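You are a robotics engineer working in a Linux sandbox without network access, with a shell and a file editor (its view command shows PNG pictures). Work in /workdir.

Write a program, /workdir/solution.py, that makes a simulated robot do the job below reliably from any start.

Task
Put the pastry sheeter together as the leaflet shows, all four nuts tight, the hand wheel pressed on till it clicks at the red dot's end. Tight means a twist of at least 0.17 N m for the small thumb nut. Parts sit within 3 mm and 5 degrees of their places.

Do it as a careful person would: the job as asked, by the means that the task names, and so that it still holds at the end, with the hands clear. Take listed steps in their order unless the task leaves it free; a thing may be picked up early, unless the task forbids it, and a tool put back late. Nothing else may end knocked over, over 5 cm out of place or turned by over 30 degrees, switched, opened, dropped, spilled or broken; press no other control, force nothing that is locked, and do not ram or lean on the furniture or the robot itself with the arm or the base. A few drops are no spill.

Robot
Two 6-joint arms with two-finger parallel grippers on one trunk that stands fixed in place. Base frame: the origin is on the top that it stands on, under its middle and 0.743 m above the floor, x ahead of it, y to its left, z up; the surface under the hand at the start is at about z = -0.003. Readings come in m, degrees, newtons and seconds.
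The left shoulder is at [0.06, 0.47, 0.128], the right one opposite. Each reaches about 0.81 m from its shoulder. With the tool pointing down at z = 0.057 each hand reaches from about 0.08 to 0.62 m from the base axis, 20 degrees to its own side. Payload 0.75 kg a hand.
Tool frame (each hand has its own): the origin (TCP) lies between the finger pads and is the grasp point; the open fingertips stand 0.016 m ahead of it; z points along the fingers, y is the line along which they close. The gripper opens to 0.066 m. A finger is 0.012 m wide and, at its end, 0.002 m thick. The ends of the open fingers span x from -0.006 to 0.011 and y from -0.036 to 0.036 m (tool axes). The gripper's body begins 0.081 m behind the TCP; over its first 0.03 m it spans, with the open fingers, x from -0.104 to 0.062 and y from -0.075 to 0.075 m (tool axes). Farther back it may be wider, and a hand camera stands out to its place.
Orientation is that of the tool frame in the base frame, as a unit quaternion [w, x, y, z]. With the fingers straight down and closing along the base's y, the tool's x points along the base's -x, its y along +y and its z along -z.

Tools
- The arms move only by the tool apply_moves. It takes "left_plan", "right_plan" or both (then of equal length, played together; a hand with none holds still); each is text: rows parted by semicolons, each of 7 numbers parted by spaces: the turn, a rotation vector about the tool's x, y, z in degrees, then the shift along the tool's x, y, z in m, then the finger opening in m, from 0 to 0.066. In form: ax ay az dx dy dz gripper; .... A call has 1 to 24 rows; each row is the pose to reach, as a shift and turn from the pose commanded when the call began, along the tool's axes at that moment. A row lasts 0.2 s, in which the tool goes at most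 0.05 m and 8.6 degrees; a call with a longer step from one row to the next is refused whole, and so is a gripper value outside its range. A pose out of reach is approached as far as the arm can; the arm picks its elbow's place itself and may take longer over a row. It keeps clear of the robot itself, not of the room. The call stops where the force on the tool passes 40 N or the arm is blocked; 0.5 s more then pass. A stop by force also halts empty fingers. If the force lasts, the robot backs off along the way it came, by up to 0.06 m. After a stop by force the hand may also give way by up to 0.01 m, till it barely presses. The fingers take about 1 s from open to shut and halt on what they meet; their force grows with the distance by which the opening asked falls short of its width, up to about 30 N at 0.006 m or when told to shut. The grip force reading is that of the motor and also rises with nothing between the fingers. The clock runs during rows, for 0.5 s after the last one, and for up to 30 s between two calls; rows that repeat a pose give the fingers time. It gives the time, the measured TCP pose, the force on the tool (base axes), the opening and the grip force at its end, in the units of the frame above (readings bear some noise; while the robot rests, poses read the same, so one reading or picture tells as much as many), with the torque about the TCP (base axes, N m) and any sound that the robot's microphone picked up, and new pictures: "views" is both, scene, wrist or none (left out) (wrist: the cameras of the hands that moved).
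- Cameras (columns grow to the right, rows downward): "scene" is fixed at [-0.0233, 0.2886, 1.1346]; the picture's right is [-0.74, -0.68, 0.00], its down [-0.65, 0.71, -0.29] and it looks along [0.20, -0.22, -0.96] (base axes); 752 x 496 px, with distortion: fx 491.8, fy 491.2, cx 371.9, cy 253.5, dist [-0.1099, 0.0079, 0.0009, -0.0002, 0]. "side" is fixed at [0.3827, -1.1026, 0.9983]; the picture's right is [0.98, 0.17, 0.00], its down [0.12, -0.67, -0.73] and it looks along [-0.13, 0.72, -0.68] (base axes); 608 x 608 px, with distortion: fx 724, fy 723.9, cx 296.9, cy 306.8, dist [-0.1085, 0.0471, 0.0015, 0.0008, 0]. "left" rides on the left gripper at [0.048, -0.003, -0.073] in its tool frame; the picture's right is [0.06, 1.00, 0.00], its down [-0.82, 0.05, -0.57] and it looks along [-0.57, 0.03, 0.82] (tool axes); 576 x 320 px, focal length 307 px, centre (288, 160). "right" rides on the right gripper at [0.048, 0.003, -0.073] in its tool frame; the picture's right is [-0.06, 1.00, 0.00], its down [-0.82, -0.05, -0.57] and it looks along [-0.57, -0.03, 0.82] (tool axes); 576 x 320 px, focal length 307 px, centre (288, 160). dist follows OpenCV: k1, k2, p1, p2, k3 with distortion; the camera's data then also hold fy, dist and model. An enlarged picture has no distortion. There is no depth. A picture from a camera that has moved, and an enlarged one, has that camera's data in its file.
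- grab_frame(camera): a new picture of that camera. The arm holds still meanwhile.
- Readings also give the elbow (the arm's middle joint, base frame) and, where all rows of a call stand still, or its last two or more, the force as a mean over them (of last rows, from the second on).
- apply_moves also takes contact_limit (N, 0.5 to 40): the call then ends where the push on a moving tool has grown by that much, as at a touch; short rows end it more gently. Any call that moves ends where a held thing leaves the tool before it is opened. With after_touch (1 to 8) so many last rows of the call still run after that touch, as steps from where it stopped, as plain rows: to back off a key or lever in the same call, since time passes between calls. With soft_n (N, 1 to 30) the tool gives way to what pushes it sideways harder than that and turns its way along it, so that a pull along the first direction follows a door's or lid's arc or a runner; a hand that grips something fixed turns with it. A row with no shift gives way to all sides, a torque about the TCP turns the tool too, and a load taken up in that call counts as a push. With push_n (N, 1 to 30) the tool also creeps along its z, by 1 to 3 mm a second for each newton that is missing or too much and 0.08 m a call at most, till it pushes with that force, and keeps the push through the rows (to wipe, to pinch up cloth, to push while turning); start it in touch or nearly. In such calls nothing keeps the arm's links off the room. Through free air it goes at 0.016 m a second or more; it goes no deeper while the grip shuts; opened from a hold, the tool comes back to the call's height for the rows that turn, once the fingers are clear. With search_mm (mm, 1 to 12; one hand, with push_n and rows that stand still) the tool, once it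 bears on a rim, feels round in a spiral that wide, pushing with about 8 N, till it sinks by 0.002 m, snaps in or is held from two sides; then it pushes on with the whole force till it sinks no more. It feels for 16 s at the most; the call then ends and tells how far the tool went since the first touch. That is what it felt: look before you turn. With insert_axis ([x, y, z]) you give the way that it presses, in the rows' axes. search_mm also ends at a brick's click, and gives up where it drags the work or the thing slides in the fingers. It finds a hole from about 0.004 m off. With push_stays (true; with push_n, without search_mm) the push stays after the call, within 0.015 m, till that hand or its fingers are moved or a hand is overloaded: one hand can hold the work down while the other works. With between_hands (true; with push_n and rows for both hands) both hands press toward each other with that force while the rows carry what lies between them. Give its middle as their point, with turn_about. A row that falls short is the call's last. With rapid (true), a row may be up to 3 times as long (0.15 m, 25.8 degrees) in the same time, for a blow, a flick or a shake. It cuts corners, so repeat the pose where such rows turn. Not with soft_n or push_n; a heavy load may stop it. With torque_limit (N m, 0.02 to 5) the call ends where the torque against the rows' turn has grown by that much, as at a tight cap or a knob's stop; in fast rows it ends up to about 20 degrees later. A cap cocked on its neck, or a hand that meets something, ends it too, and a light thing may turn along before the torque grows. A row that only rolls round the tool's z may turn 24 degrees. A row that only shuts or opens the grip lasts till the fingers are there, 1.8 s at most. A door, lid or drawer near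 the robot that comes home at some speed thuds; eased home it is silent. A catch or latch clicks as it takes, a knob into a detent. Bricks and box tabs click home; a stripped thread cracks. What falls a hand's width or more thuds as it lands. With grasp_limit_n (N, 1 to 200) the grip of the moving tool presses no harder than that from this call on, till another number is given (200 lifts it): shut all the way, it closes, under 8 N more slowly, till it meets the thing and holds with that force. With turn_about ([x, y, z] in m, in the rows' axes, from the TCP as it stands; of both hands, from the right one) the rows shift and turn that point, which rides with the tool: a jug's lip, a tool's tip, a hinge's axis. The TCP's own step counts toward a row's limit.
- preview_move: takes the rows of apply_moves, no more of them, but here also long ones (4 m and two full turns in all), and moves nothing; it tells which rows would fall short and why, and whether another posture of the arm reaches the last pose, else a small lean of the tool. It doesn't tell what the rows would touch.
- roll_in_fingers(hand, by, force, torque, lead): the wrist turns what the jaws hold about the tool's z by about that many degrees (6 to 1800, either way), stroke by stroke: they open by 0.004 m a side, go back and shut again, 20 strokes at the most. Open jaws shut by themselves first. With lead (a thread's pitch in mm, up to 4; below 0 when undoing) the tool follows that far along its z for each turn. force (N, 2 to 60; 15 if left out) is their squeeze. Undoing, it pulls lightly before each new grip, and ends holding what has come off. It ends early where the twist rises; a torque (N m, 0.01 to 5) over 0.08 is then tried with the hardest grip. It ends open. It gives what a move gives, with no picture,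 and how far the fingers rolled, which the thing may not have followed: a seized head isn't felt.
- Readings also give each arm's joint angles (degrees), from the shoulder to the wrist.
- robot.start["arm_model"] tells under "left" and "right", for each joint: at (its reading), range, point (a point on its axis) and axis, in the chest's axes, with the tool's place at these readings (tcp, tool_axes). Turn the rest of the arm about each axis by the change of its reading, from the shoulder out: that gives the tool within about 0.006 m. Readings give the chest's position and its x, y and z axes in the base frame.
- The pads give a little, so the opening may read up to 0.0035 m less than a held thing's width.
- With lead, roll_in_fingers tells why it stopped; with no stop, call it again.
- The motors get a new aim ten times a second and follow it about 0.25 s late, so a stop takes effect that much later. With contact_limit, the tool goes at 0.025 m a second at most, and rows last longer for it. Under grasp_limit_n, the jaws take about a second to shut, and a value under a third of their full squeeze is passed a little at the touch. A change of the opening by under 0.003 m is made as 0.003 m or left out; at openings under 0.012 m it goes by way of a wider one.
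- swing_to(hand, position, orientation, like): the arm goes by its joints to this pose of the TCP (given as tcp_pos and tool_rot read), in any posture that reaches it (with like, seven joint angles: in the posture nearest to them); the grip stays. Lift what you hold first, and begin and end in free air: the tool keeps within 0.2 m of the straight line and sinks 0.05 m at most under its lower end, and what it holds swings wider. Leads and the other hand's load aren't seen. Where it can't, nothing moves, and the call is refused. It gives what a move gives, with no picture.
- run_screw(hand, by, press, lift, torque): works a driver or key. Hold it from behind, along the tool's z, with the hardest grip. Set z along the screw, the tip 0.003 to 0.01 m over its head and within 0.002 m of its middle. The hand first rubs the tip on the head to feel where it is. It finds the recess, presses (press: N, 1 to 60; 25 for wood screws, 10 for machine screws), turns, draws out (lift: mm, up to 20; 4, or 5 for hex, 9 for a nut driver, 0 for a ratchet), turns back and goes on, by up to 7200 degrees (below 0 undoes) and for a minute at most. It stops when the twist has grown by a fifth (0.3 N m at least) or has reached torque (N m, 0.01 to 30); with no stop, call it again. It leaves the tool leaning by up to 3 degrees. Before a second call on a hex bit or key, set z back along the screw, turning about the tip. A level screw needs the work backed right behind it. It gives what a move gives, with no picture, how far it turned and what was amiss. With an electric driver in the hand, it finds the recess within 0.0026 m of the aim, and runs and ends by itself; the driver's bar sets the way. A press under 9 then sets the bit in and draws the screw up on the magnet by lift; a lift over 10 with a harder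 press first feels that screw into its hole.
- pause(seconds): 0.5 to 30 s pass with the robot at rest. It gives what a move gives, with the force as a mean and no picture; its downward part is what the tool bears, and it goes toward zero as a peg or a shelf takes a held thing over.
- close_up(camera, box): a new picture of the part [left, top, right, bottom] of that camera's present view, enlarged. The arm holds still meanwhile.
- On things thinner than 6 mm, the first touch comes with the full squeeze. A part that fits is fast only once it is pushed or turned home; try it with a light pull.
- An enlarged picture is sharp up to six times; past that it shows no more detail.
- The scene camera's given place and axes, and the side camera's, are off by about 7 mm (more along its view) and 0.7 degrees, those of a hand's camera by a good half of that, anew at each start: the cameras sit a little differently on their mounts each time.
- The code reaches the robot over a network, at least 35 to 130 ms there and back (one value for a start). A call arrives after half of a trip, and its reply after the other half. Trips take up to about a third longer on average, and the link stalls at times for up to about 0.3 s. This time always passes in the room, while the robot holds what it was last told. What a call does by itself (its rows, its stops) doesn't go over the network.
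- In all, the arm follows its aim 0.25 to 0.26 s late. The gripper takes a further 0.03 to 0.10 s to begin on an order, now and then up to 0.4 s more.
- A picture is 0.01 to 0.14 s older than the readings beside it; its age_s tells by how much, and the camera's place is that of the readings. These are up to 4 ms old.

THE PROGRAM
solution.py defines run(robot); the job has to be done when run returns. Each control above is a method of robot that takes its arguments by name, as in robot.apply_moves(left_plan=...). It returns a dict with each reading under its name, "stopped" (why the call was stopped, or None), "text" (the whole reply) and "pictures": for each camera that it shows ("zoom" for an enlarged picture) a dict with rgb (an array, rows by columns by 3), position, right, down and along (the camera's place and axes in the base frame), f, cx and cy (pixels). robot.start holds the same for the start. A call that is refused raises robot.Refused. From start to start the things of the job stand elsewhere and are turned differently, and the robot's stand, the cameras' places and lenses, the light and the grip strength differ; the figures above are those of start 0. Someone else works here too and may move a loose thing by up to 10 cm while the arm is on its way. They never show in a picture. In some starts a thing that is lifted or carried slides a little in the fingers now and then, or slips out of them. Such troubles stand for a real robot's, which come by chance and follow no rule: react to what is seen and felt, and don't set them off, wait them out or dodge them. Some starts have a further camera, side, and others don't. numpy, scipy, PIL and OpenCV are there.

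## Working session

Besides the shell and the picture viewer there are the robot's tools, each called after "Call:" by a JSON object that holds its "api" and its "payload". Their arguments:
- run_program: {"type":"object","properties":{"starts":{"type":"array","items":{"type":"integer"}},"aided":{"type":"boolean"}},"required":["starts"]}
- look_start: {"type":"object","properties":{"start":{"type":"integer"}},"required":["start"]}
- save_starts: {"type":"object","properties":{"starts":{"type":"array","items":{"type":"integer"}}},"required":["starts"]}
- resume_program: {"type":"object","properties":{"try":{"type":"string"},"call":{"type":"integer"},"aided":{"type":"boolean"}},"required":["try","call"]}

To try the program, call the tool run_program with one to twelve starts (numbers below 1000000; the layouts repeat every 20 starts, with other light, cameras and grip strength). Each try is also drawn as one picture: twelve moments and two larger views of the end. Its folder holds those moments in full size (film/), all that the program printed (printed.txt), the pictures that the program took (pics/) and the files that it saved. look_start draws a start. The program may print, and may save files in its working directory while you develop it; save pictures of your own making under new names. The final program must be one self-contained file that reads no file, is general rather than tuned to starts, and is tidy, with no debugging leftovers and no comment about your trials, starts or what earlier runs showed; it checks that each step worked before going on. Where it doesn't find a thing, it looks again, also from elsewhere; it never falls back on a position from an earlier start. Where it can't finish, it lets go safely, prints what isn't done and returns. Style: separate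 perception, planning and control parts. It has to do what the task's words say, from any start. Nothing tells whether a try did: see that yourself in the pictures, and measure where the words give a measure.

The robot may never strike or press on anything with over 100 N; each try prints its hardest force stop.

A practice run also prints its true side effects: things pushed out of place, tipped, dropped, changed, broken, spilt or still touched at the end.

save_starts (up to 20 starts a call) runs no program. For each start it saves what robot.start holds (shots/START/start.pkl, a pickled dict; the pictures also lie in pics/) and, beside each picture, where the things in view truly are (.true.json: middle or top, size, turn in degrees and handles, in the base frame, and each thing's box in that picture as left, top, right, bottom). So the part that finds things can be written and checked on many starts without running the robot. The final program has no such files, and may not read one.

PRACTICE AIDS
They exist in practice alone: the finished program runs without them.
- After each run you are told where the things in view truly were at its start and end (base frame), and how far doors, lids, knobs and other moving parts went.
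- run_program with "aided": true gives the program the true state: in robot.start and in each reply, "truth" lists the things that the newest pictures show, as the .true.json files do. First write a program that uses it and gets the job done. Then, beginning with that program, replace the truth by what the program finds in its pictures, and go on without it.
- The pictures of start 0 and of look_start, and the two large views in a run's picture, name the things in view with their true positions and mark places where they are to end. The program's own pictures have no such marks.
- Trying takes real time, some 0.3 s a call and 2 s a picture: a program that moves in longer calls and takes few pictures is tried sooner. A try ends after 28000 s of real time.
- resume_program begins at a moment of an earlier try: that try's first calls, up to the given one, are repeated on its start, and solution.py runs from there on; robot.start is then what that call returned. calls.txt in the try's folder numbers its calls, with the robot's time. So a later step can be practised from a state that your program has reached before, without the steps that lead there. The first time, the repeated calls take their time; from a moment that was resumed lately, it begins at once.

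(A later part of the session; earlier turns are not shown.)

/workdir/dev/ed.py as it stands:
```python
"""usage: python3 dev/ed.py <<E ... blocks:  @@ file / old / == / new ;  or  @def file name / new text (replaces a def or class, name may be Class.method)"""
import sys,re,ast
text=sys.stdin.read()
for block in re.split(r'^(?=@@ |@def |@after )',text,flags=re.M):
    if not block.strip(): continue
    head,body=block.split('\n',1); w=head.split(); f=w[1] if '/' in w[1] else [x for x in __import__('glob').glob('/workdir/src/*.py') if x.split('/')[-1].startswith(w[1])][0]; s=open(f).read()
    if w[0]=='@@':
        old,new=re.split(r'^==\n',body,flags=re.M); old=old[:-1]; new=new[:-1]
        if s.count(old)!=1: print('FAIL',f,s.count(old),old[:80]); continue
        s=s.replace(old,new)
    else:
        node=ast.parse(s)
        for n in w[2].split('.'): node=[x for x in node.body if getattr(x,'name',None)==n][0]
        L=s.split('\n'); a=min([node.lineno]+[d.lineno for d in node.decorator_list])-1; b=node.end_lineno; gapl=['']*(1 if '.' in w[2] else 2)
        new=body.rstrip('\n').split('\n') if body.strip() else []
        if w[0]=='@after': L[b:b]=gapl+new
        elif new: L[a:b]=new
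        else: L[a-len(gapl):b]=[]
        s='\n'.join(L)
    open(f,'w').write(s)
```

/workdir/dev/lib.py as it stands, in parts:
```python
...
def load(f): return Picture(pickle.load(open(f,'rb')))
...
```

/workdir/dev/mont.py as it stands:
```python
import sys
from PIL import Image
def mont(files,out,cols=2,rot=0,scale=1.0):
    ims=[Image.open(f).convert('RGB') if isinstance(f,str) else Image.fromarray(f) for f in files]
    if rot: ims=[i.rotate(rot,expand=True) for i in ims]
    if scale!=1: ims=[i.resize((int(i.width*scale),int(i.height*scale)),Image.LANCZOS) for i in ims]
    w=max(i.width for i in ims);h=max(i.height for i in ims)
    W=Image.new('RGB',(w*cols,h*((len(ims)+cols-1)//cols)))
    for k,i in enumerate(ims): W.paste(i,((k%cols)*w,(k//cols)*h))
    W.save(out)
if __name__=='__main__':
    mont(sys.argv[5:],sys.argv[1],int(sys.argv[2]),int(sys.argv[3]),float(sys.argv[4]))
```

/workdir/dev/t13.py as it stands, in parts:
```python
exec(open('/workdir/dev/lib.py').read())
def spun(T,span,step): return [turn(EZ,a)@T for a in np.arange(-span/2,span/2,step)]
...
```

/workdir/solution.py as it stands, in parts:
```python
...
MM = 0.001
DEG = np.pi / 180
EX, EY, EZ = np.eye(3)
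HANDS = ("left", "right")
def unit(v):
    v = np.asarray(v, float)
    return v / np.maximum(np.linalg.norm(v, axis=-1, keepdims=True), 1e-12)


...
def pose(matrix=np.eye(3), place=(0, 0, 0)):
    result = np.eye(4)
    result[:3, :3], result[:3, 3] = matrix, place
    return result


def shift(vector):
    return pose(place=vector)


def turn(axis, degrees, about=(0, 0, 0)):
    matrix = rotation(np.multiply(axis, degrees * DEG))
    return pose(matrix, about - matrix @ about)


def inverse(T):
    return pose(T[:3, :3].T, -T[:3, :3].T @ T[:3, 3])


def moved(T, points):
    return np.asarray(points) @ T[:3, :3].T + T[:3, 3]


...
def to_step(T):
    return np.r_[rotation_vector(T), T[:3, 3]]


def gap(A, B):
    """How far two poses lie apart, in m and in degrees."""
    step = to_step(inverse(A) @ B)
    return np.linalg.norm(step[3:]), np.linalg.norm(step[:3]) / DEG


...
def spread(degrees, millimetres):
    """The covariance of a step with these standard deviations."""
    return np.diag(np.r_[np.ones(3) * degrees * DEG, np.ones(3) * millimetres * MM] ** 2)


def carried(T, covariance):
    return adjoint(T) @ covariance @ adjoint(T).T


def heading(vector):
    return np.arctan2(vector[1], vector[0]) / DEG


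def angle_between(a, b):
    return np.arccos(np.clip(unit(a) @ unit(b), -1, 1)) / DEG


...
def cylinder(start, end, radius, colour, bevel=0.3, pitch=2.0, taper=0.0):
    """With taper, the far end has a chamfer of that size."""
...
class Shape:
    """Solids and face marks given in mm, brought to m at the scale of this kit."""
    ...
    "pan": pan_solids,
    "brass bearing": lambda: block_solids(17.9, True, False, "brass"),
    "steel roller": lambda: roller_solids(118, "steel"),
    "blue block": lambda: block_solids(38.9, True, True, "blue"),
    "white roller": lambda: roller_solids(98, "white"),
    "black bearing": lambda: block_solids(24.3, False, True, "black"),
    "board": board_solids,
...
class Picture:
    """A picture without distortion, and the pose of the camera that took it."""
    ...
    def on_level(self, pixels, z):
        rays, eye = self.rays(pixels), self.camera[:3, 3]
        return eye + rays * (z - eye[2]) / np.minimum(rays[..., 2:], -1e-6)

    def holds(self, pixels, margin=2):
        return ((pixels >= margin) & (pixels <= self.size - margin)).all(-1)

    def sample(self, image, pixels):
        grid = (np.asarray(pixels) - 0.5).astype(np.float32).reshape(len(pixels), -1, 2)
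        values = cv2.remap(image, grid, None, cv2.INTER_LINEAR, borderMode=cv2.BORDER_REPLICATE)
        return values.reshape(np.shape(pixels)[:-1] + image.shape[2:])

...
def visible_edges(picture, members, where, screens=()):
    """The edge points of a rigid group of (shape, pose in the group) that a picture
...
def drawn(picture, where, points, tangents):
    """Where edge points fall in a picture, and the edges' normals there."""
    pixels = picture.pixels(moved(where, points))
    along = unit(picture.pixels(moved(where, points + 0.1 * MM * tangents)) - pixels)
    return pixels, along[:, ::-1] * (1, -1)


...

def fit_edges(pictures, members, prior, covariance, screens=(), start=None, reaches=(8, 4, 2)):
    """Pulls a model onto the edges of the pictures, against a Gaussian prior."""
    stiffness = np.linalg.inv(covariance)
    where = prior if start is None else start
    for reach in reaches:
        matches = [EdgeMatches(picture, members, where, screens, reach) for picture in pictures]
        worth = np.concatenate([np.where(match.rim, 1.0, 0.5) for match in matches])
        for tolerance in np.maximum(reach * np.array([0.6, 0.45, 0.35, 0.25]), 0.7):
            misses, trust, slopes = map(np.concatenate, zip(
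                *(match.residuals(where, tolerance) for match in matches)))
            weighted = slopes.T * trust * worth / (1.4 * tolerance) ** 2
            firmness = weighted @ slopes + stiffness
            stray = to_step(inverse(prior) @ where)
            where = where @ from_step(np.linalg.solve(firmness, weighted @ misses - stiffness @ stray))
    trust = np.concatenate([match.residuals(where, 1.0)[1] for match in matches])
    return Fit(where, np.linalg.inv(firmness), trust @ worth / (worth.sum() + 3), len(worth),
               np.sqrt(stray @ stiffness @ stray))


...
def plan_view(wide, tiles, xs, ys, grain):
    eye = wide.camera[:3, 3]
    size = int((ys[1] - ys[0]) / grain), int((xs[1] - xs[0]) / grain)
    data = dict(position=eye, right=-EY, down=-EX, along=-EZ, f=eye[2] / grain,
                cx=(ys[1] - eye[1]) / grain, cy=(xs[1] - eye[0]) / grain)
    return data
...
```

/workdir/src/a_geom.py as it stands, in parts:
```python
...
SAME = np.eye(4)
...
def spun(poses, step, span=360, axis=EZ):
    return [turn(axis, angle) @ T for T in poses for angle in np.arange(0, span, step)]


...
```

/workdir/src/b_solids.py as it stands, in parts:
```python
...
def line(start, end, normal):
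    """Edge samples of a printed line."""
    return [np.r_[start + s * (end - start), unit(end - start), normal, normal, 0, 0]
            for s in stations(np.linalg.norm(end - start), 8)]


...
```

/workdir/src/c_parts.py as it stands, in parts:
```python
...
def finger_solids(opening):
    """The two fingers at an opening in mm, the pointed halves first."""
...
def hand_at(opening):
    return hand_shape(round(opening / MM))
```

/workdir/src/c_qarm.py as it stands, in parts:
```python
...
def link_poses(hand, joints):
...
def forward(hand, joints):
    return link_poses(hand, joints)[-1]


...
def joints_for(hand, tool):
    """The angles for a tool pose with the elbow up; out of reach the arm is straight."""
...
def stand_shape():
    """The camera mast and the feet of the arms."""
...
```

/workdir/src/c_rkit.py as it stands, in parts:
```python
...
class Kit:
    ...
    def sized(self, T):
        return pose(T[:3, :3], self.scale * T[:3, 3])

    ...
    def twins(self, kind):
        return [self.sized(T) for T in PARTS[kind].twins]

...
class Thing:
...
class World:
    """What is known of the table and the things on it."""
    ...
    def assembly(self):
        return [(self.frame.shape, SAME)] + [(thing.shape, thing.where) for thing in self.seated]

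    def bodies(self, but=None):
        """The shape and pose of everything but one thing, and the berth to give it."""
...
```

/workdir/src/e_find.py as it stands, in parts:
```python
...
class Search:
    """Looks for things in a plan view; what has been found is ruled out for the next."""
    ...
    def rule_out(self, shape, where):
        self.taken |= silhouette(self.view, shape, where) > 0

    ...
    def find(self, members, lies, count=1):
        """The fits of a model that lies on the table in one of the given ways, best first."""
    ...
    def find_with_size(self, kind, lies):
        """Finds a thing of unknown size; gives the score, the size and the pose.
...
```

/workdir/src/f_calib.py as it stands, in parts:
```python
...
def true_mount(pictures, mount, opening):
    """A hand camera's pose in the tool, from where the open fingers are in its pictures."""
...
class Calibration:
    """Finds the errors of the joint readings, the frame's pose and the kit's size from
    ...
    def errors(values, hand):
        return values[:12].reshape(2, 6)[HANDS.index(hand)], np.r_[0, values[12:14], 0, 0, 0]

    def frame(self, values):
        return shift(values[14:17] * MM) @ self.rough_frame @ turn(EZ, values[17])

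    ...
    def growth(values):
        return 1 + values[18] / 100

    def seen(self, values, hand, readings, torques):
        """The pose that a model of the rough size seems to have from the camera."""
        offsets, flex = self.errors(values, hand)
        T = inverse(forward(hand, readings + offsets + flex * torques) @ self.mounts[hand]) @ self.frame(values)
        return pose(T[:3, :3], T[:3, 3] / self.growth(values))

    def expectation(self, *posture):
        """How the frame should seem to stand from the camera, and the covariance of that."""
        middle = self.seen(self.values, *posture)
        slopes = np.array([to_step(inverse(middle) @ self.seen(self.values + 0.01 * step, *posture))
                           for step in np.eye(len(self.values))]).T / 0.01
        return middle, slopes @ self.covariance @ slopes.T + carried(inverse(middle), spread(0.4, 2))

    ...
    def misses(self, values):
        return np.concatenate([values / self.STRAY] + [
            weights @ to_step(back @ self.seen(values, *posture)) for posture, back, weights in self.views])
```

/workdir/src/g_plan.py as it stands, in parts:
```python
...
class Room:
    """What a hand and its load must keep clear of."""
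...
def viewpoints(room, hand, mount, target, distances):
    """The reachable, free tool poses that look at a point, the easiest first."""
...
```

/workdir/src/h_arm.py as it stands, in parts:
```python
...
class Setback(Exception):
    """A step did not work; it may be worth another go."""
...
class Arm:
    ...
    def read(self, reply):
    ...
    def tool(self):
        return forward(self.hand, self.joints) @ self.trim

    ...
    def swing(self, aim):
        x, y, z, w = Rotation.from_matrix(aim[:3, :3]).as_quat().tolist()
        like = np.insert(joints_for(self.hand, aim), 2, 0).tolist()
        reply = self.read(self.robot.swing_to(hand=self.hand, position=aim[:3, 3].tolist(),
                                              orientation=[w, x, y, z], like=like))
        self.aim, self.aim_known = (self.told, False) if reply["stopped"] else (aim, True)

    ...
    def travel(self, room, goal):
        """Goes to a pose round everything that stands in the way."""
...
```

View /workdir/dev/m.png

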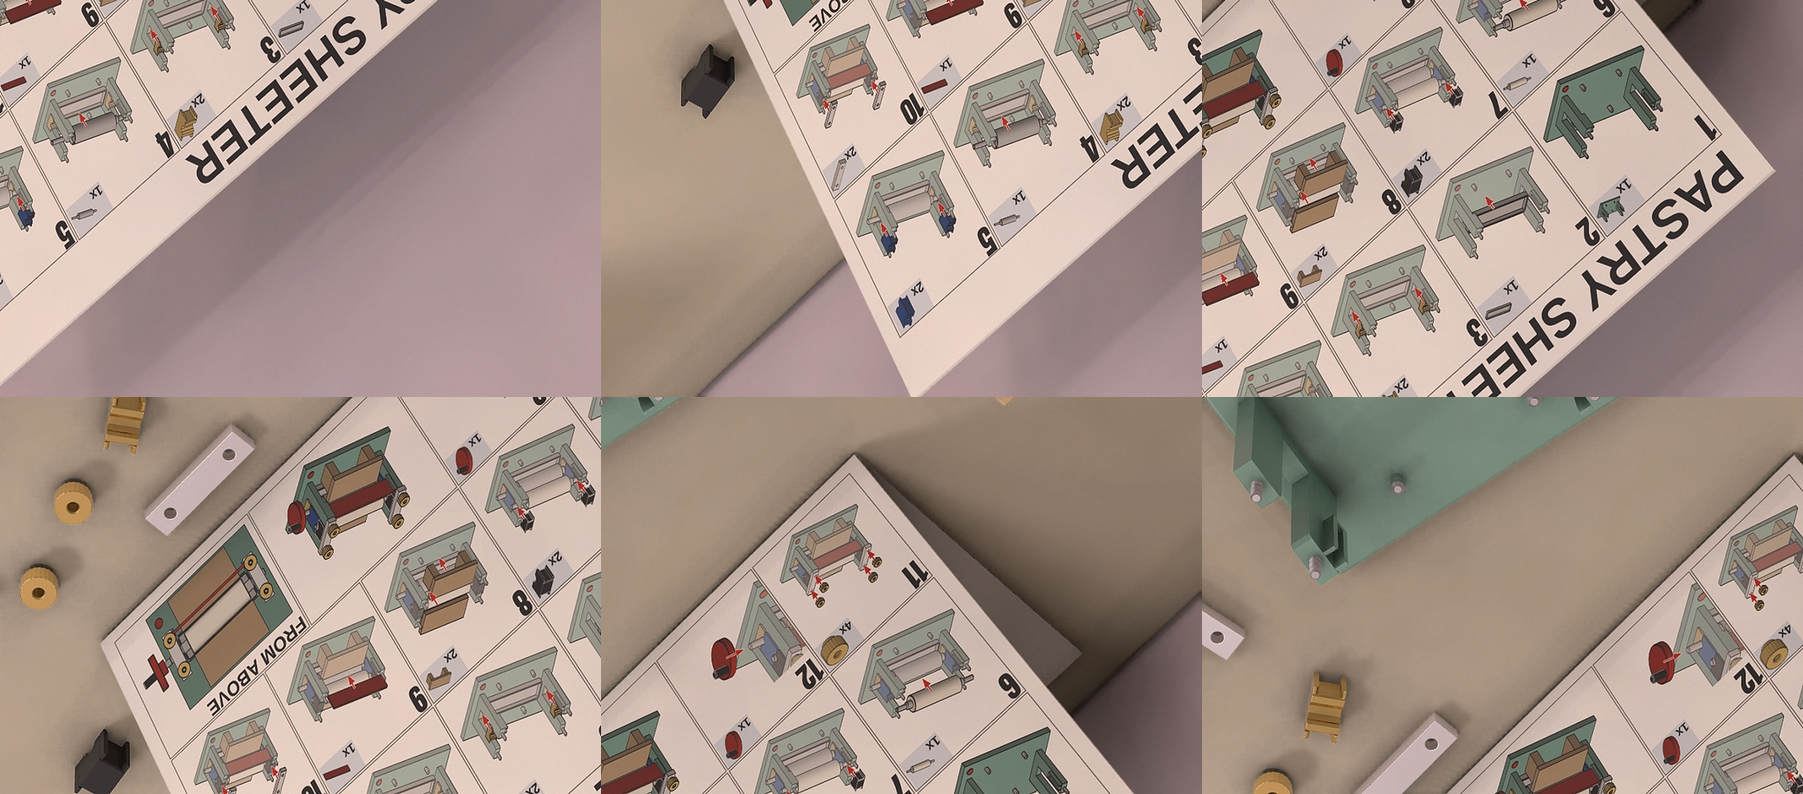

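View /workdir/dev/m2.png

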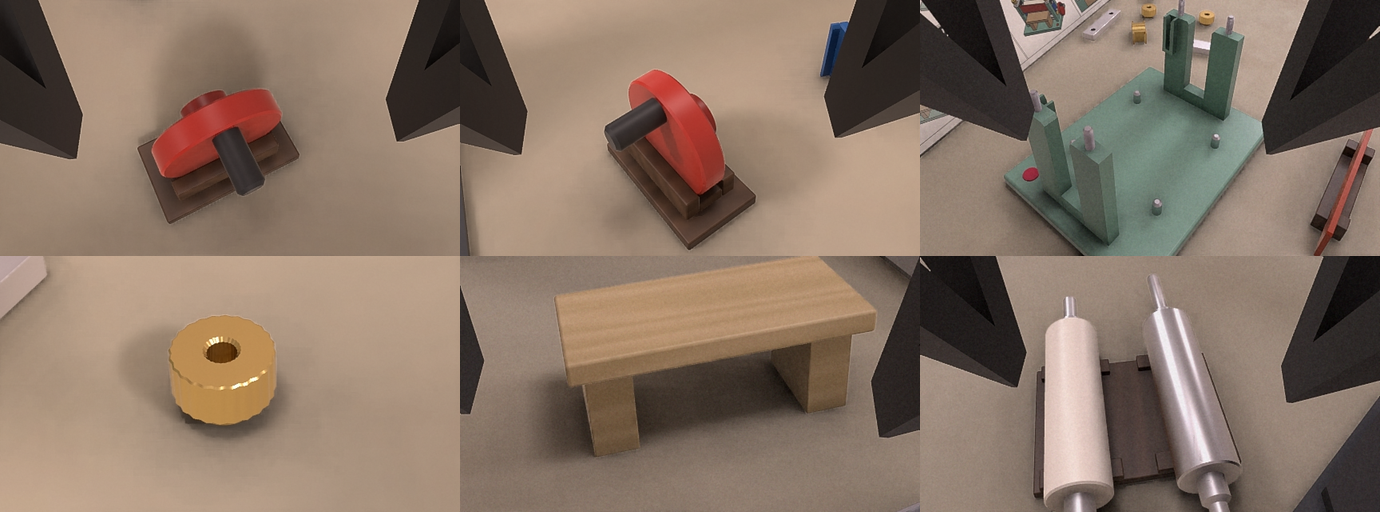

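```bash
cd /workdir && python3 dev/ed.py <<'E'
@@ c_rkit
class Kit:
==
# The stands that some parts come in, and how they rest in them.
STANDS = {
    "wheel stand": {"wheel": at(2, 0, 35.6) @ turn(EY, 4.7)},
    "guard holder": {"guard": at(0, 0, 6)},
    "roller rest": {"white roller": at(0, 35, 23.9), "steel roller": at(0, -35, 23.9)},
}


class Kit:
E
cat > src/f_eyes.py <<'E'
def redness(picture, point):
    pixel = picture.pixels(point[None])
    red, green, _ = picture.sample(picture.rgb, pixel)[0] + 10.0
    return max(0.0, math.log(red / green) - 0.3) * picture.holds(pixel)[0]


def levelled(seen, like):
    """A pose as seen from above, with the height and the tilt of another."""
    matrix = seen[:3, :3] @ like[:3, :3].T
    yaw = heading((matrix[0, 0] + matrix[1, 1], matrix[1, 0] - matrix[0, 1]))
    return pose(turn(EZ, yaw)[:3, :3] @ like[:3, :3], (*seen[:2, 3], like[2, 3]))


def turning_step(shape):
    return 360 / round(shape.radius / (0.65 * MM) + 2)


class Eyes:
    """Keeps the world up to date from the fixed cameras and those of the hands."""
    TABLE = (-0.14, 0.9), (-0.62, 0.62)

    def __init__(self, robot, world, arms):
        self.robot, self.world, self.arms = robot, world, arms
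        self.corrections = {name: SAME for name in ("scene", "side") if name in robot.start["pictures"]}

    def whole(self, name, camera=None):
        return Picture(self.robot.grab_frame(camera=name)["pictures"][name], camera)

    def enlarged(self, name, wide, low, high):
        size = wide.size * np.clip(((high - low) / wide.size).max(), 0.17, 0.999)
        low = np.clip((low + high - size) / 2, 0, wide.size - size - 0.01)
        reply = self.robot.close_up(camera=name, box=np.r_[low, low + size].tolist())
        return Picture(reply["pictures"]["zoom"], wide.camera)

    def hand_picture(self, arm):
        return self.whole(arm.hand, arm.tool @ arm.mount)

    def close_to(self, arm, wide, points, margin):
        pixels = wide.pixels(points)
        return self.enlarged(arm.hand, wide, pixels.min(0) - margin, pixels.max(0) + margin)

    @staticmethod
    def fingers(arm):
        return [(hand_at(arm.width), arm.tool, 1 * MM)]

    def overview(self, name="scene"):
        """A search of the table as a fixed camera sees it, the robot itself ruled out."""
        wide = self.whole(name)
        wide.camera = self.corrections[name] @ wide.told
        pictures = [wide]
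        for corner in itertools.product((0, 0.32, 0.64), repeat=2):
            grid = wide.size * (corner + np.array(list(itertools.product(np.linspace(0, 0.36, 6), repeat=2))))
            if (np.abs(wide.on_level(grid, 0)[:, :2] - (0.31, 0)) < (0.41, 0.58)).all(1).any():
                pictures.append(self.enlarged(name, wide, grid[0], grid[-1]))
        search = Search(plan_view(pictures, *self.TABLE, self.world.level), self.world.level)
        search.rule_out(stand_shape(), SAME)
        for arm in self.arms.values():
            search.rule_out(arm_shape(arm.hand, arm.joints, 30), SAME)
            search.rule_out(hand_at(arm.width), arm.tool)
        return search

    def find_frame(self):
        """Finds the leaflet and the frame, and from that the kit's size, roughly."""
        world = self.world
        for name in 2 * list(self.corrections):
            search = self.overview(name)
            score, size, where = search.find_with_size("leaflet", spun([turn(EZ, -15)], 1.5, 30))
            if score > 0.15:
                world.leaflet = Thing("leaflet", shape_of("leaflet", size), where, 10)
                search.rule_out(world.leaflet.shape, where)
            score, size, where = search.find_with_size("frame", spun([SAME], 5, 180))
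            if score > 0.2:
                world.kit = Kit(size)
                world.frame = Thing("frame", world.kit.shape("frame"), where)
                return search.view
        raise Setback("the frame is nowhere to be seen")

    def red_dot(self, picture, where):
        """How red the dot's place is, for the frame at this pose and for it turned round."""
        return np.array([redness(picture, (where @ T @ self.world.kit.sized(at(88, -60, 12.6)))[:3, 3])
                         for T in HALF_TURN])

    def true_up(self, name, search):
        """Corrects a fixed camera's pose by the frame, whose place the hands have measured."""
        where = self.world.frame.where
        doubt = carried(inverse(where) @ search.view.camera, spread(0.6, 6))
        fit = locate([search.view], self.world.assembly(), where, doubt)
        if fit.score > 0.2:
            correction = where @ inverse(fit.where)
            self.corrections[name] = correction @ self.corrections[name]
            search.view.camera = correction @ search.view.camera

    def on_stand(self, search, kind):
        """Finds a stand together with the parts that it bears."""
        kit = self.world.kit
        places = {name: kit.sized(T) for name, T in {**STANDS[kind], kind: SAME}.items()}
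        first = next(iter(places.values()))
        members = [(kit.shape(name), inverse(first) @ T) for name, T in places.items()]
        for fit in search.find(members, spun([first], turning_step(members[0][0])))[:1]:
            if fit.score > 0.2:
                where = search.grounded(fit.where @ inverse(first), SAME)
                return [Thing(name, kit.shape(name), where @ T) for name, T in places.items()]
        return []

    def on_table(self, search, kind, faces, count):
        """Things that may be of this kind and lie on one of these faces, the likeliest first."""
        kit, found = self.world.kit, []
        shape = kit.shape(kind)
        for face in faces:
            lie = kit.lie(kind, face)
            span = 360 / sum(angle_between((lie @ twin)[2, :3], lie[2, :3]) < 1 for twin in kit.twins(kind))
            found += [(fit.score, Thing(kind, shape, search.grounded(fit.where, lie)))
                      for fit in search.find([(shape, SAME)], spun([lie], turning_step(shape), span), count)]
        return [thing for score, thing in sorted(found, key=lambda entry: -entry[0]) if score > 0.2]

    def survey(self):
        """Finds the parts, the most striking kinds first."""
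        world, search = self.world, self.overview()
        self.true_up("scene", search)
        if world.leaflet:
            world.leaflet.where = search.grounded(self.corrections["scene"] @ world.leaflet.where, SAME)
        for shape, where, _ in world.bodies():
            search.rule_out(shape, where)
        for kind in (*STANDS, "blue block", "board", "nut", "brass bearing", "black bearing", "pan", "bar"):
            if kind in STANDS:
                things = self.on_stand(search, kind)
            else:
                count = len(PARTS[kind].seats)
                things = self.on_table(search, kind, [SAME], count)[:count]
            for thing in things:
                (world.stands if thing.kind in STANDS else world.loose).append(thing)
                search.rule_out(thing.shape, thing.where)
        return search


E
python3 dev/ed.py <<'E'
@after e_find Search.laid_at
    def grounded(self, where, lie):
        """A fitted pose, slid along its sight line till it lies level on the table."""
        place = self.view.on_level(self.view.pixels(where[:3, 3]), self.level + lie[2, 3])
        return levelled(pose(where[:3, :3], place), shift(self.level * EZ) @ lie)
@def c_qarm arm_shape
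def arm_shape(hand, joints, radius=48):
    """The upper arm and the forearm, roughly."""
    places = [T[:3, 3] / MM for T in link_poses(hand, joints)]
    return Shape([cylinder(places[a], places[b] + 40 * unit(places[b] - places[a]), radius, "black", pitch=30)
                  for a, b in ((1, 2), (2, 4))])
@def f_eyes levelled
@after a_geom aligning
def levelled(seen, like):
    """A pose as seen from above, with the height and the tilt of another."""
    matrix = seen[:3, :3] @ like[:3, :3].T
    yaw = heading((matrix[0, 0] + matrix[1, 1], matrix[1, 0] - matrix[0, 1]))
    return pose(turn(EZ, yaw)[:3, :3] @ like[:3, :3], (*seen[:2, 3], like[2, 3]))
E
cat > src/k_job.py <<'E'
# =============================================================================
# The job
# =============================================================================

def parking_pose(hand):
    return shift((0.22, -0.47 * MIRROR[hand], 0.25)) @ turn(EY, 180)


class Job:
    def __init__(self, robot):
        self.robot, self.world = robot, World()
        self.arms = {hand: Arm(robot, hand) for hand in HANDS}
        self.eyes = Eyes(robot, self.world, self.arms)

    def park(self, arm, room=None):
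        if gap(arm.tool, parking_pose(arm.hand))[0] > 0.05:
            arm.travel(room or Room(self.world), parking_pose(arm.hand))

    def calibrate(self):
        """Looks at the frame from several postures of each arm."""
        world, eyes = self.world, self.eyes
        for arm in self.arms.values():
            wide = eyes.hand_picture(arm)
            tips = fingertips(round(arm.width / MM)).corners
            pictures = [eyes.close_to(arm, wide, moved(arm.tool, corners[corners[:, 2] > 0]), 50) for corners in tips]
            arm.mount = true_mount(pictures, arm.mount, arm.width)
        for hand in sorted(HANDS, key=lambda hand: MIRROR[hand] * self.arms[hand].tool[1, 3]):
            self.arms[hand].swing(parking_pose(hand))
        red = eyes.red_dot(eyes.find_frame(), world.frame.where)
        calibration = Calibration(world.frame.where, {hand: arm.mount for hand, arm in self.arms.items()})
        room = Room(world, margin=0.025)
        room.level += 0.08
        for arm in self.arms.values():
            target = moved(world.frame.where, world.frame.shape.middle)
            postures = [joints_for(arm.hand, T) for T in viewpoints(room, arm.hand, arm.mount, target, (0.22, 0.3))]
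            used = postures[:1]
            for _ in range(7):
                arm.travel(room, forward(arm.hand, used[-1]))
                posture = arm.hand, arm.readings, arm.torques
                picture = eyes.whole(arm.hand, SAME)
                fingers = [(hand_at(arm.width), inverse(arm.mount), 1 * MM)]
                fit = locate([picture], [(world.frame.shape, HALF_TURN[red.argmax()])],
                             *calibration.expectation(*posture), fingers, count=6)
                if fit.score > 0.3:
                    red += eyes.red_dot(picture, fit.where)
                    calibration.add(posture, fit)
                used.append(max(postures, key=lambda joints: np.linalg.norm(
                    (np.array(used) - joints) * (3, 2, 2, 1, 1, 0.5), axis=1).min()))
            self.park(arm, room)
        for hand, arm in self.arms.items():
            arm.offsets, arm.flex = calibration.errors(calibration.values, hand)
        world.kit = Kit(round(world.kit.scale * calibration.growth(calibration.values), 3))
        world.frame = Thing("frame", world.kit.shape("frame"),
                            calibration.frame(calibration.values) @ HALF_TURN[red.argmax()])
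        world.level = world.frame.where[2, 3]
        return calibration, red


E
python3 dev/ed.py <<'E'
@def g_plan Room.__init__
    def __init__(self, world, but=None, more=(), margin=0.0):
        self.level = world.level
        self.bodies = [(shape, where, berth + margin) for shape, where, berth
                       in [*world.bodies(but), (stand_shape(), SAME, 8 * MM), *more]]
        self.back = (world.leaflet.where[0, 3] if world.leaflet else 0.45) + 0.19
E
cat > dev/z_debug.py <<'E'
# ---------------------------------------------------------------- debug harness
import pickle, time, os, traceback, base64, zlib
np.set_printoptions(precision=2, suppress=True, linewidth=200)
class D: f=None; calls=0; n=0; t=0; truth=None; pics=True; depth=0; raw=True
def show(T):
    s=to_step(T); return np.r_[s[:3]/DEG, s[3:]/MM]
def log(*a):
    if D.f is None: D.f=open('log.txt','w')
    print(f'[{D.calls} {D.t:.0f}s]',*a,file=D.f,flush=True)
class Spy:
    def __init__(s,robot): s.r=robot; s.start=robot.start; s.Refused=robot.Refused; D.truth=robot.start.get('truth')
    def __getattr__(s,n):
        def call(**k):
            try: r=getattr(s.r,n)(**k)
            except s.r.Refused as e: log('REFUSED',n,e); raise
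            D.calls+=1; D.t=r.get('time_s',D.t)
            if r.get('truth'): D.truth=r['truth']
            extra=[l for l in r['text'].split('\n') if l.strip() and not l.startswith(('time_s','left_','right_','chest','truth'))]
            if n not in ('grab_frame','close_up') and (extra or r['stopped']): log('   >',n,' | '.join(extra)[:400])
            return r
        return call
def overlay(pic, groups, screens=(), up=2):
    im = cv2.resize(pic.rgb, None, fx=up, fy=up, interpolation=cv2.INTER_CUBIC)
    for members, where in groups:
        p,t,rim = visible_edges(pic, members, where, screens)
        px,n = drawn(pic, where, p, t)
        for a,b,r in zip(px,n,rim):
            d=b[::-1]*(1,-1)*0.8
            cv2.line(im, tuple(((a*up-0.5-d)*16).astype(int)), tuple(((a*up-0.5+d)*16).astype(int)), (255,0,255) if r else (0,255,255), 1, cv2.LINE_AA, 4)
    return im
def save(name,im): cv2.imwrite(name+'.jpg',im[...,::-1],[cv2.IMWRITE_JPEG_QUALITY,85])
_shape_of,_hand_shape,_fingertips=shape_of,hand_shape,fingertips
def _tag(fn,name):
    def g(*a):
        s=fn(*a); s.tag=(name,tuple(x if isinstance(x,(str,int)) else float(x) for x in a)); return s
    return g
shape_of,hand_shape,fingertips=_tag(_shape_of,'shape_of'),_tag(_hand_shape,'hand_shape'),_tag(_fingertips,'fingertips')
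def pic_data(p):
    c=p.camera; return dict(png=cv2.imencode('.jpg',p.rgb,[cv2.IMWRITE_JPEG_QUALITY,98,cv2.IMWRITE_JPEG_SAMPLING_FACTOR,cv2.IMWRITE_JPEG_SAMPLING_FACTOR_444])[1].tobytes(),f=p.f,cx=p.centre[0],cy=p.centre[1],right=c[:3,0],down=c[:3,1],along=c[:3,2],position=c[:3,3])
_locate=locate
def locate(pictures,members,prior,covariance,screens=(),*a,**k):
    fit=_locate(pictures,members,prior,covariance,screens,*a,**k); D.n+=1
    tag=lambda s:getattr(s,'tag',None)
    log(f'   fit#{D.n} {tag(members[0][0])[1][0]} s={fit.score:.2f} n={fit.count} st={fit.strain:.1f}',show(inverse(prior)@fit.where))
    with open('fits.pkl','ab') as f:
        pickle.dump(dict(n=D.n,pics=[pic_data(p) for p in pictures],members=[(tag(s),T) for s,T in members],prior=prior,cov=covariance,screens=[(tag(s),T,g) for s,T,g in screens if tag(s)],where=fit.where,score=fit.score,truth=D.truth),f)
    return fit
def world_state(w):
    th=lambda t:t and (t.kind,t.shape.tag,t.where,t.doubt)
    return dict(level=w.level,scale=w.kit.scale,frame=th(w.frame),leaflet=th(w.leaflet),**{n:[th(t) for t in getattr(w,n)] for n in ('loose','stands','seated')})
def world_from(s,w):
    th=lambda t:t and Thing(t[0],shape_of(*t[1][1]),t[2],t[3])
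    w.level=s['level']; w.kit=Kit(s['scale']); w.frame=th(s['frame']); w.leaflet=th(s['leaflet'])
    for n in ('loose','stands','seated'): setattr(w,n,[th(t) for t in s[n]])
    return w
ARM_KEYS='offsets flex trim mount aim aim_known opening'.split()
def checkpoint(job,label):
    st=dict(world=world_state(job.world),corr=job.eyes.corrections,arms={h:({k:getattr(a,k) for k in ARM_KEYS},a.lag.__dict__) for h,a in job.arms.items()})
    job.robot.apply_moves(left_plan=f'0 0 0 0 0 0 {job.arms["left"].opening}',views='both') if False else job.robot.pause(seconds=0.5)
    with open('states.pkl','ab') as f: pickle.dump((D.calls,label,st),f)
    log('CHECKPOINT',D.calls,label)
def restore(robot,blob):
    calls,label,st=pickle.loads(zlib.decompress(base64.b64decode(blob)))
    fake=dict(rgb=np.zeros((8,8,3)),f=1,cx=0,cy=0,right=EX,down=EY,along=EZ,position=EX)
    robot.start=dict(robot.start,pictures={k:fake for k in ('left','right',*st['corr'])})
    job=Job(robot); world_from(st['world'],job.world); job.eyes.corrections=st['corr']; D.calls=calls
    for h,(a,l) in st['arms'].items(): job.arms[h].__dict__.update(a); job.arms[h].lag.__dict__.update(l)
    return job
def true_frame(th):
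    f=[t for t in th if 'frame' in t['name']][0]
    nom={'sheeter frame':499,'flour pan':207,'steel drive roller':288.3,'white upper roller':268.3,'feed board':226.1,'finger guard':195.2}
    k=sum(sum(t['size']) for t in th if t['name'] in nom)/sum(nom[t['name']] for t in th if t['name'] in nom)*1000
    return shift([*f['centre'][:2],f['foot_top_z'][0]])@turn(EZ,f['yaw']),k
E
cat > dev/x_cal.py <<'E'
def run(robot):
    robot=Spy(robot); job=Job(robot); th=robot.start['truth']; W,k=true_frame(th)
    try:
        t=time.process_time(); cal,red=job.calibrate(); w=job.world
        log('CAL views',len(cal.views),'red',red,'k %.3f true %.3f'%(w.kit.scale,k),'frame err',show(inverse(W)@w.frame.where)[2:],'rms %.2f'%np.sqrt(np.mean(cal.misses(cal.values)**2)),'cpu %.0f'%(time.process_time()-t))
        log(cal.values)
        S=job.eyes.survey()
        save('plan',overlay(S.view,[([(s,SAME)],T) for s,T,_ in w.bodies()],up=1))
        P=np.array([moved(t.where,t.shape.middle) for t in w.loose])
        log('SURVEY',len(w.loose),len(w.stands),' '.join('%s:%.0f'%(t['name'].split()[0][:3]+'/'+w.loose[i].kind[:3],d[i]/MM) for t in th if 'frame' not in t['name'] for d in [np.linalg.norm(P[:,:2]-t['centre'][:2],axis=1)] for i in [d.argmin()]),'cpu %.0f'%(time.process_time()-t))
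        checkpoint(job,'survey')
    except Exception: log(traceback.format_exc())
E
cat > dev/mk.sh <<'E'
#!/bin/bash
# usage: mk.sh [tail]   builds solution.py
cd /workdir; if [ -z "$1" ]; then cat src/[a-y]_*.py > solution.py; else cat src/[a-y]_*.py dev/z_debug.py dev/x_$1.py > solution.py; fi; python3 -m py_compile solution.py && wc -l solution.py
E
chmod +x dev/mk.sh; dev/mk.sh cal
```

```text
1873 solution.py
```

Call:
{"api": "run_program", "payload": {"starts": [20], "aided": true}}

```text
start 20: the program ran to its end; ended at 107 s after 62 calls; force stops 0; side effects: none; picture: runs/011_start20/film.png
truly, at the start (base frame, m): sheeter frame middle [0.304, 0.019, 0.057], turned 77.0 degrees; flour pan middle [0.368, 0.251, 0.003], turned 101.0 degrees; brass bearing middle [0.403, -0.157, 0.005], turned -148.0 degrees; brass bearing middle [0.226, -0.429, 0.005], turned -28.0 degrees; blue gap block middle [0.141, -0.154, 0.015], turned 168.0 degrees; blue gap block middle [0.263, -0.53, 0.015], turned 116.0 degrees; black bearing middle [0.543, -0.331, 0.008], turned 10.0 degrees; black bearing middle [0.407, -0.314, 0.008], turned 71.0 degrees; steel drive roller middle [0.111, 0.271, 0.019], turned -34.0 degrees; white upper roller middle [0.171, 0.242, 0.019], turned 146.0 degrees; clamp bar middle [0.307, -0.167, 0.002], turned -83.0 degrees; feed board middle [0.48, 0.247, 0.02], turned 91.0 degrees; clamp bar middle [0.461, -0.159, 0.002], turned -179.0 degrees; feed board middle [0.362, 0.475, 0.02], turned -165.0 degrees; finger guard middle [0.141, -0.023, 0.019], turned -101.0 degrees; small thumb nut middle [0.335, -0.232, 0.004], turned -125.0 degrees
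truly, at the end (base frame, m): sheeter frame middle [0.304, 0.019, 0.057], turned 77.0 degrees; flour pan middle [0.368, 0.251, 0.003], turned 101.0 degrees; brass bearing middle [0.403, -0.157, 0.005], turned -148.0 degrees; brass bearing middle [0.226, -0.429, 0.005], turned -28.0 degrees; blue gap block middle [0.141, -0.154, 0.015], turned 168.0 degrees; blue gap block middle [0.263, -0.53, 0.015], turned 116.0 degrees; black bearing middle [0.543, -0.331, 0.008], turned 10.0 degrees; black bearing middle [0.407, -0.314, 0.008], turned 71.0 degrees; steel drive roller middle [0.111, 0.271, 0.019], turned -34.0 degrees; white upper roller middle [0.171, 0.242, 0.019], turned 146.0 degrees; clamp bar middle [0.307, -0.167, 0.002], turned -83.0 degrees; feed board middle [0.48, 0.247, 0.02], turned 91.0 degrees; clamp bar middle [0.461, -0.159, 0.002], turned -179.0 degrees; feed board middle [0.362, 0.475, 0.02], turned -165.0 degrees; finger guard middle [0.141, -0.023, 0.019], turned -101.0 degrees; small thumb nut middle [0.335, -0.232, 0.004], turned -125.0 degrees
```

```bash
cd /workdir && cat runs/011*/log.txt; tail -2 runs/011*/calls.txt
```

```text
[3 0s]    fit#1 66 s=0.89 n=99 st=2.0 [-0.09  0.24 -0.1   4.14 -1.39 -6.01]
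[3 0s]    fit#2 66 s=0.89 n=99 st=2.0 [-0.09  0.24 -0.1   4.14 -1.39 -6.01]
[6 0s]    fit#3 66 s=0.86 n=111 st=2.5 [ 0.22  0.27 -0.05 -3.72 -3.2   8.1 ]
[6 0s]    fit#4 66 s=0.85 n=111 st=2.5 [ 0.23  0.26 -0.05 -3.72 -3.19  8.1 ]
[19 16s]    > apply_moves left joints allow a turn about the tool's z of: [130.0, -220.0]
[20 16s]    fit#5 frame s=0.33 n=725 st=1.5 [-1.17  2.17  1.09 -0.54 -4.47  7.23]
[21 19s]    > apply_moves left joints allow a turn about the tool's z of: [210.0, -130.0]
[22 19s]    fit#6 frame s=0.57 n=914 st=4.4 [-1.62  0.41  0.94 -4.16 -0.67  6.51]
[23 22s]    > apply_moves left joints allow a turn about the tool's z of: [100.0, -240.0]
[24 22s]    fit#7 frame s=0.58 n=788 st=6.6 [ 1.6  -1.92  0.79 -1.67  5.42 -8.52]
[25 27s]    > apply_moves left joints allow a turn about the tool's z of: [260.0, -90.0]
[26 27s]    fit#8 frame s=0.56 n=887 st=3.4 [-1.5   0.58  0.21  0.41  0.18  2.8 ]
[27 31s]    > apply_moves left joints allow a turn about the tool's z of: [330.0, -10.0]
[28 31s]    fit#9 frame s=0.56 n=845 st=2.0 [-0.09 -0.45  0.25  1.95  2.56 -2.15]
[29 37s]    > apply_moves left joints allow a turn about the tool's z of: [150.0, -190.0]
[30 40s]    > apply_moves left joints allow a turn about the tool's z of: [70.0, -270.0]
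[31 40s]    fit#10 frame s=0.59 n=973 st=1.1 [ 0.29  0.04  0.19 -2.36  0.64  1.16]
[32 46s]    > apply_moves left joints allow a turn about the tool's z of: [230.0, -110.0]
[33 46s]    fit#11 frame s=0.49 n=682 st=0.9 [-0.33  0.02  0.03 -0.55 -1.77 -0.63]
[34 50s]    > apply_moves left joints allow a turn about the tool's z of: [170.0, -170.0]
[35 54s]    > apply_moves right joints allow a turn about the tool's z of: [170.0, -170.0]
[36 54s]    fit#12 frame s=0.00 n=0 st=0.0 [0. 0. 0. 0. 0. 0.]
[37 56s]    > apply_moves right joints allow a turn about the tool's z of: [170.0, -170.0]
[38 56s]    fit#13 frame s=0.00 n=0 st=0.0 [0. 0. 0. 0. 0. 0.]
[39 59s]    > apply_moves right joints allow a turn about the tool's z of: [270.0, -70.0]
[40 59s]    fit#14 frame s=0.00 n=0 st=0.0 [0. 0. 0. 0. 0. 0.]
[41 61s]    > apply_moves right joints allow a turn about the tool's z of: [260.0, -90.0]
[42 61s]    fit#15 frame s=0.00 n=0 st=0.0 [0. 0. 0. 0. 0. 0.]
[43 66s]    > apply_moves right joints allow a turn about the tool's z of: [90.0, -250.0]
[44 66s]    fit#16 frame s=0.00 n=0 st=0.0 [0. 0. 0. 0. 0. 0.]
[45 71s]    > apply_moves right joints allow a turn about the tool's z of: [270.0, -70.0]
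[46 74s]    > apply_moves right joints allow a turn about the tool's z of: [330.0, -10.0]
[47 74s]    fit#17 frame s=0.00 n=0 st=0.0 [0. 0. 0. 0. 0. 0.]
[48 80s]    > apply_moves right joints allow a turn about the tool's z of: [160.0, -180.0]
[49 85s]    > apply_moves right joints allow a turn about the tool's z of: [10.0, -330.0]
[50 85s]    fit#18 frame s=0.00 n=0 st=0.0 [0. 0. 0. 0. 0. 0.]
[51 89s]    > apply_moves right joints allow a turn about the tool's z of: [170.0, -170.0]
[51 89s] CAL views 7 red [3.26 0.  ] k 0.933 true 0.937 frame err [0.67 0.09 4.7  2.8 ] rms 2.14 cpu 10
[51 89s] [ -0.94  -0.01   0.08   1.53   2.46  -4.62   0.    -0.    -0.     0.    -0.     0.    -0.01  -0.01 -10.78   9.97   4.8   -0.79  -0.22]
[61 89s]    fit#19 frame s=0.50 n=898 st=2.0 [ -0.16   0.2    0.8   -7.17 -13.3   -1.84]
[61 89s] SURVEY 19 3 flo/pan:7 bra/bra:4 bra/bra:2 blu/blu:3 blu/blu:3 bla/bla:5 bla/bla:3 ste/ste:6 whi/whi:7 cla/bar:3 fee/boa:8 cla/bar:5 fee/boa:9 fin/gua:4 sma/nut:4 cpu 27
[62 107s] CHECKPOINT 62 survey
61 90.0 s close_up
62 107.3 s pause
```

```bash
cd /workdir && wc -l src/* | tail -12; python3 dev/ed.py <<'E'
@after c_parts hand_shape
@functools.lru_cache(maxsize=None)
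def finger_shape(opening):
    return Shape(finger_solids(opening))
@@ f_eyes
        return [(hand_at(arm.width), arm.tool, 1 * MM)]
==
        return [(finger_shape(round(arm.width / MM)), picture.camera @ inverse(arm.mount), 1 * MM)]
@@ f_eyes
    def fingers(arm):
==
    def fingers(arm, picture):
@@ k_job
                fingers = [(hand_at(arm.width), inverse(arm.mount), 1 * MM)]

==

@@ k_job
(*posture), fingers, count=6)
==
(*posture), eyes.fingers(arm, picture), count=6)
@@ dev/z_debug.py
_locate=locate
==
finger_shape=_tag(finger_shape,'finger_shape')
_locate=locate
@@ dev/z_debug.py
'chest','truth'))]
==
'chest','truth')) and 'joints allow' not in l]
E
cat >> dev/lib.py <<'E'
def stream(path):
    out=[]
    with open(path,'rb') as f:
        while True:
            try: out.append(pickle.load(f))
            except EOFError: return out
def rundir(r):
    a,_,b=str(r).partition('.'); return sorted(glob.glob(f'/workdir/runs/{int(a):03d}_start{b or "*"}'))[0]
def thaw(r):
    sh=lambda t: globals()[t[0]](*t[1])
    r=dict(r); r['pics']=[Picture(dict(p,rgb=cv2.imdecode(np.frombuffer(p['png'],np.uint8),1))) for p in r['pics']]
    r['members']=[(sh(t),T) for t,T in r['members']]; r['screens']=[(sh(t),T,g) for t,T,g in r['screens']]; return r
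def fits_of(run): return {r['n']:r for r in stream(rundir(run)+'/fits.pkl')}
def world_from(s,w):
    th=lambda t:t and Thing(t[0],shape_of(*t[1][1]),t[2],t[3])
    w.level=s['level']; w.kit=Kit(s['scale']); w.frame=th(s['frame']); w.leaflet=th(s['leaflet'])
    for n in ('loose','stands','seated'): setattr(w,n,[th(t) for t in s[n]])
    return w
E
cat > dev/vf.py <<'E'
"""vf.py run n[p|r] ... : montage of fits (p: prior, r: raw) -> dev/m.png"""
exec(open('/workdir/dev/lib.py').read())
ims=[]
for a in sys.argv[1:]:
    if ':' in a: F=fits_of(a[:-1]); continue
    r=thaw(F[int(a.rstrip('prw'))]); p=r['pics'][-1 if 'w' in a else 0]
    im=np.ascontiguousarray(overlay(p,[] if 'r' in a else [(r['members'],r['prior' if 'p' in a else 'where'])],r['screens'])[::-1,::-1])
    if im.shape[1]!=1152: im=cv2.resize(im,None,fx=640/im.shape[0],fy=640/im.shape[0],interpolation=cv2.INTER_AREA)
    cv2.putText(im,f"{a} {r['score']:.2f}",(8,34),0,1.1,(255,255,0),2); ims.append(im)
n=len(ims); mont(ims,'/workdir/dev/m.png',1 if n==1 else 2 if n<=4 else 3,0,.85 if n==1 else .6 if n<=4 else .45)
E
python3 dev/vf.py 11: 1 3 5 6; dev/mk.sh cal
```

```text
  190 src/b_solids.py
  149 src/c_parts.py
   85 src/c_qarm.py
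  154 src/c_rkit.py
  241 src/d_track.py
  174 src/e_find.py
   65 src/f_calib.py
  128 src/f_eyes.py
  255 src/g_plan.py
  155 src/h_arm.py
   58 src/k_job.py
 1788 total
1878 solution.py
```

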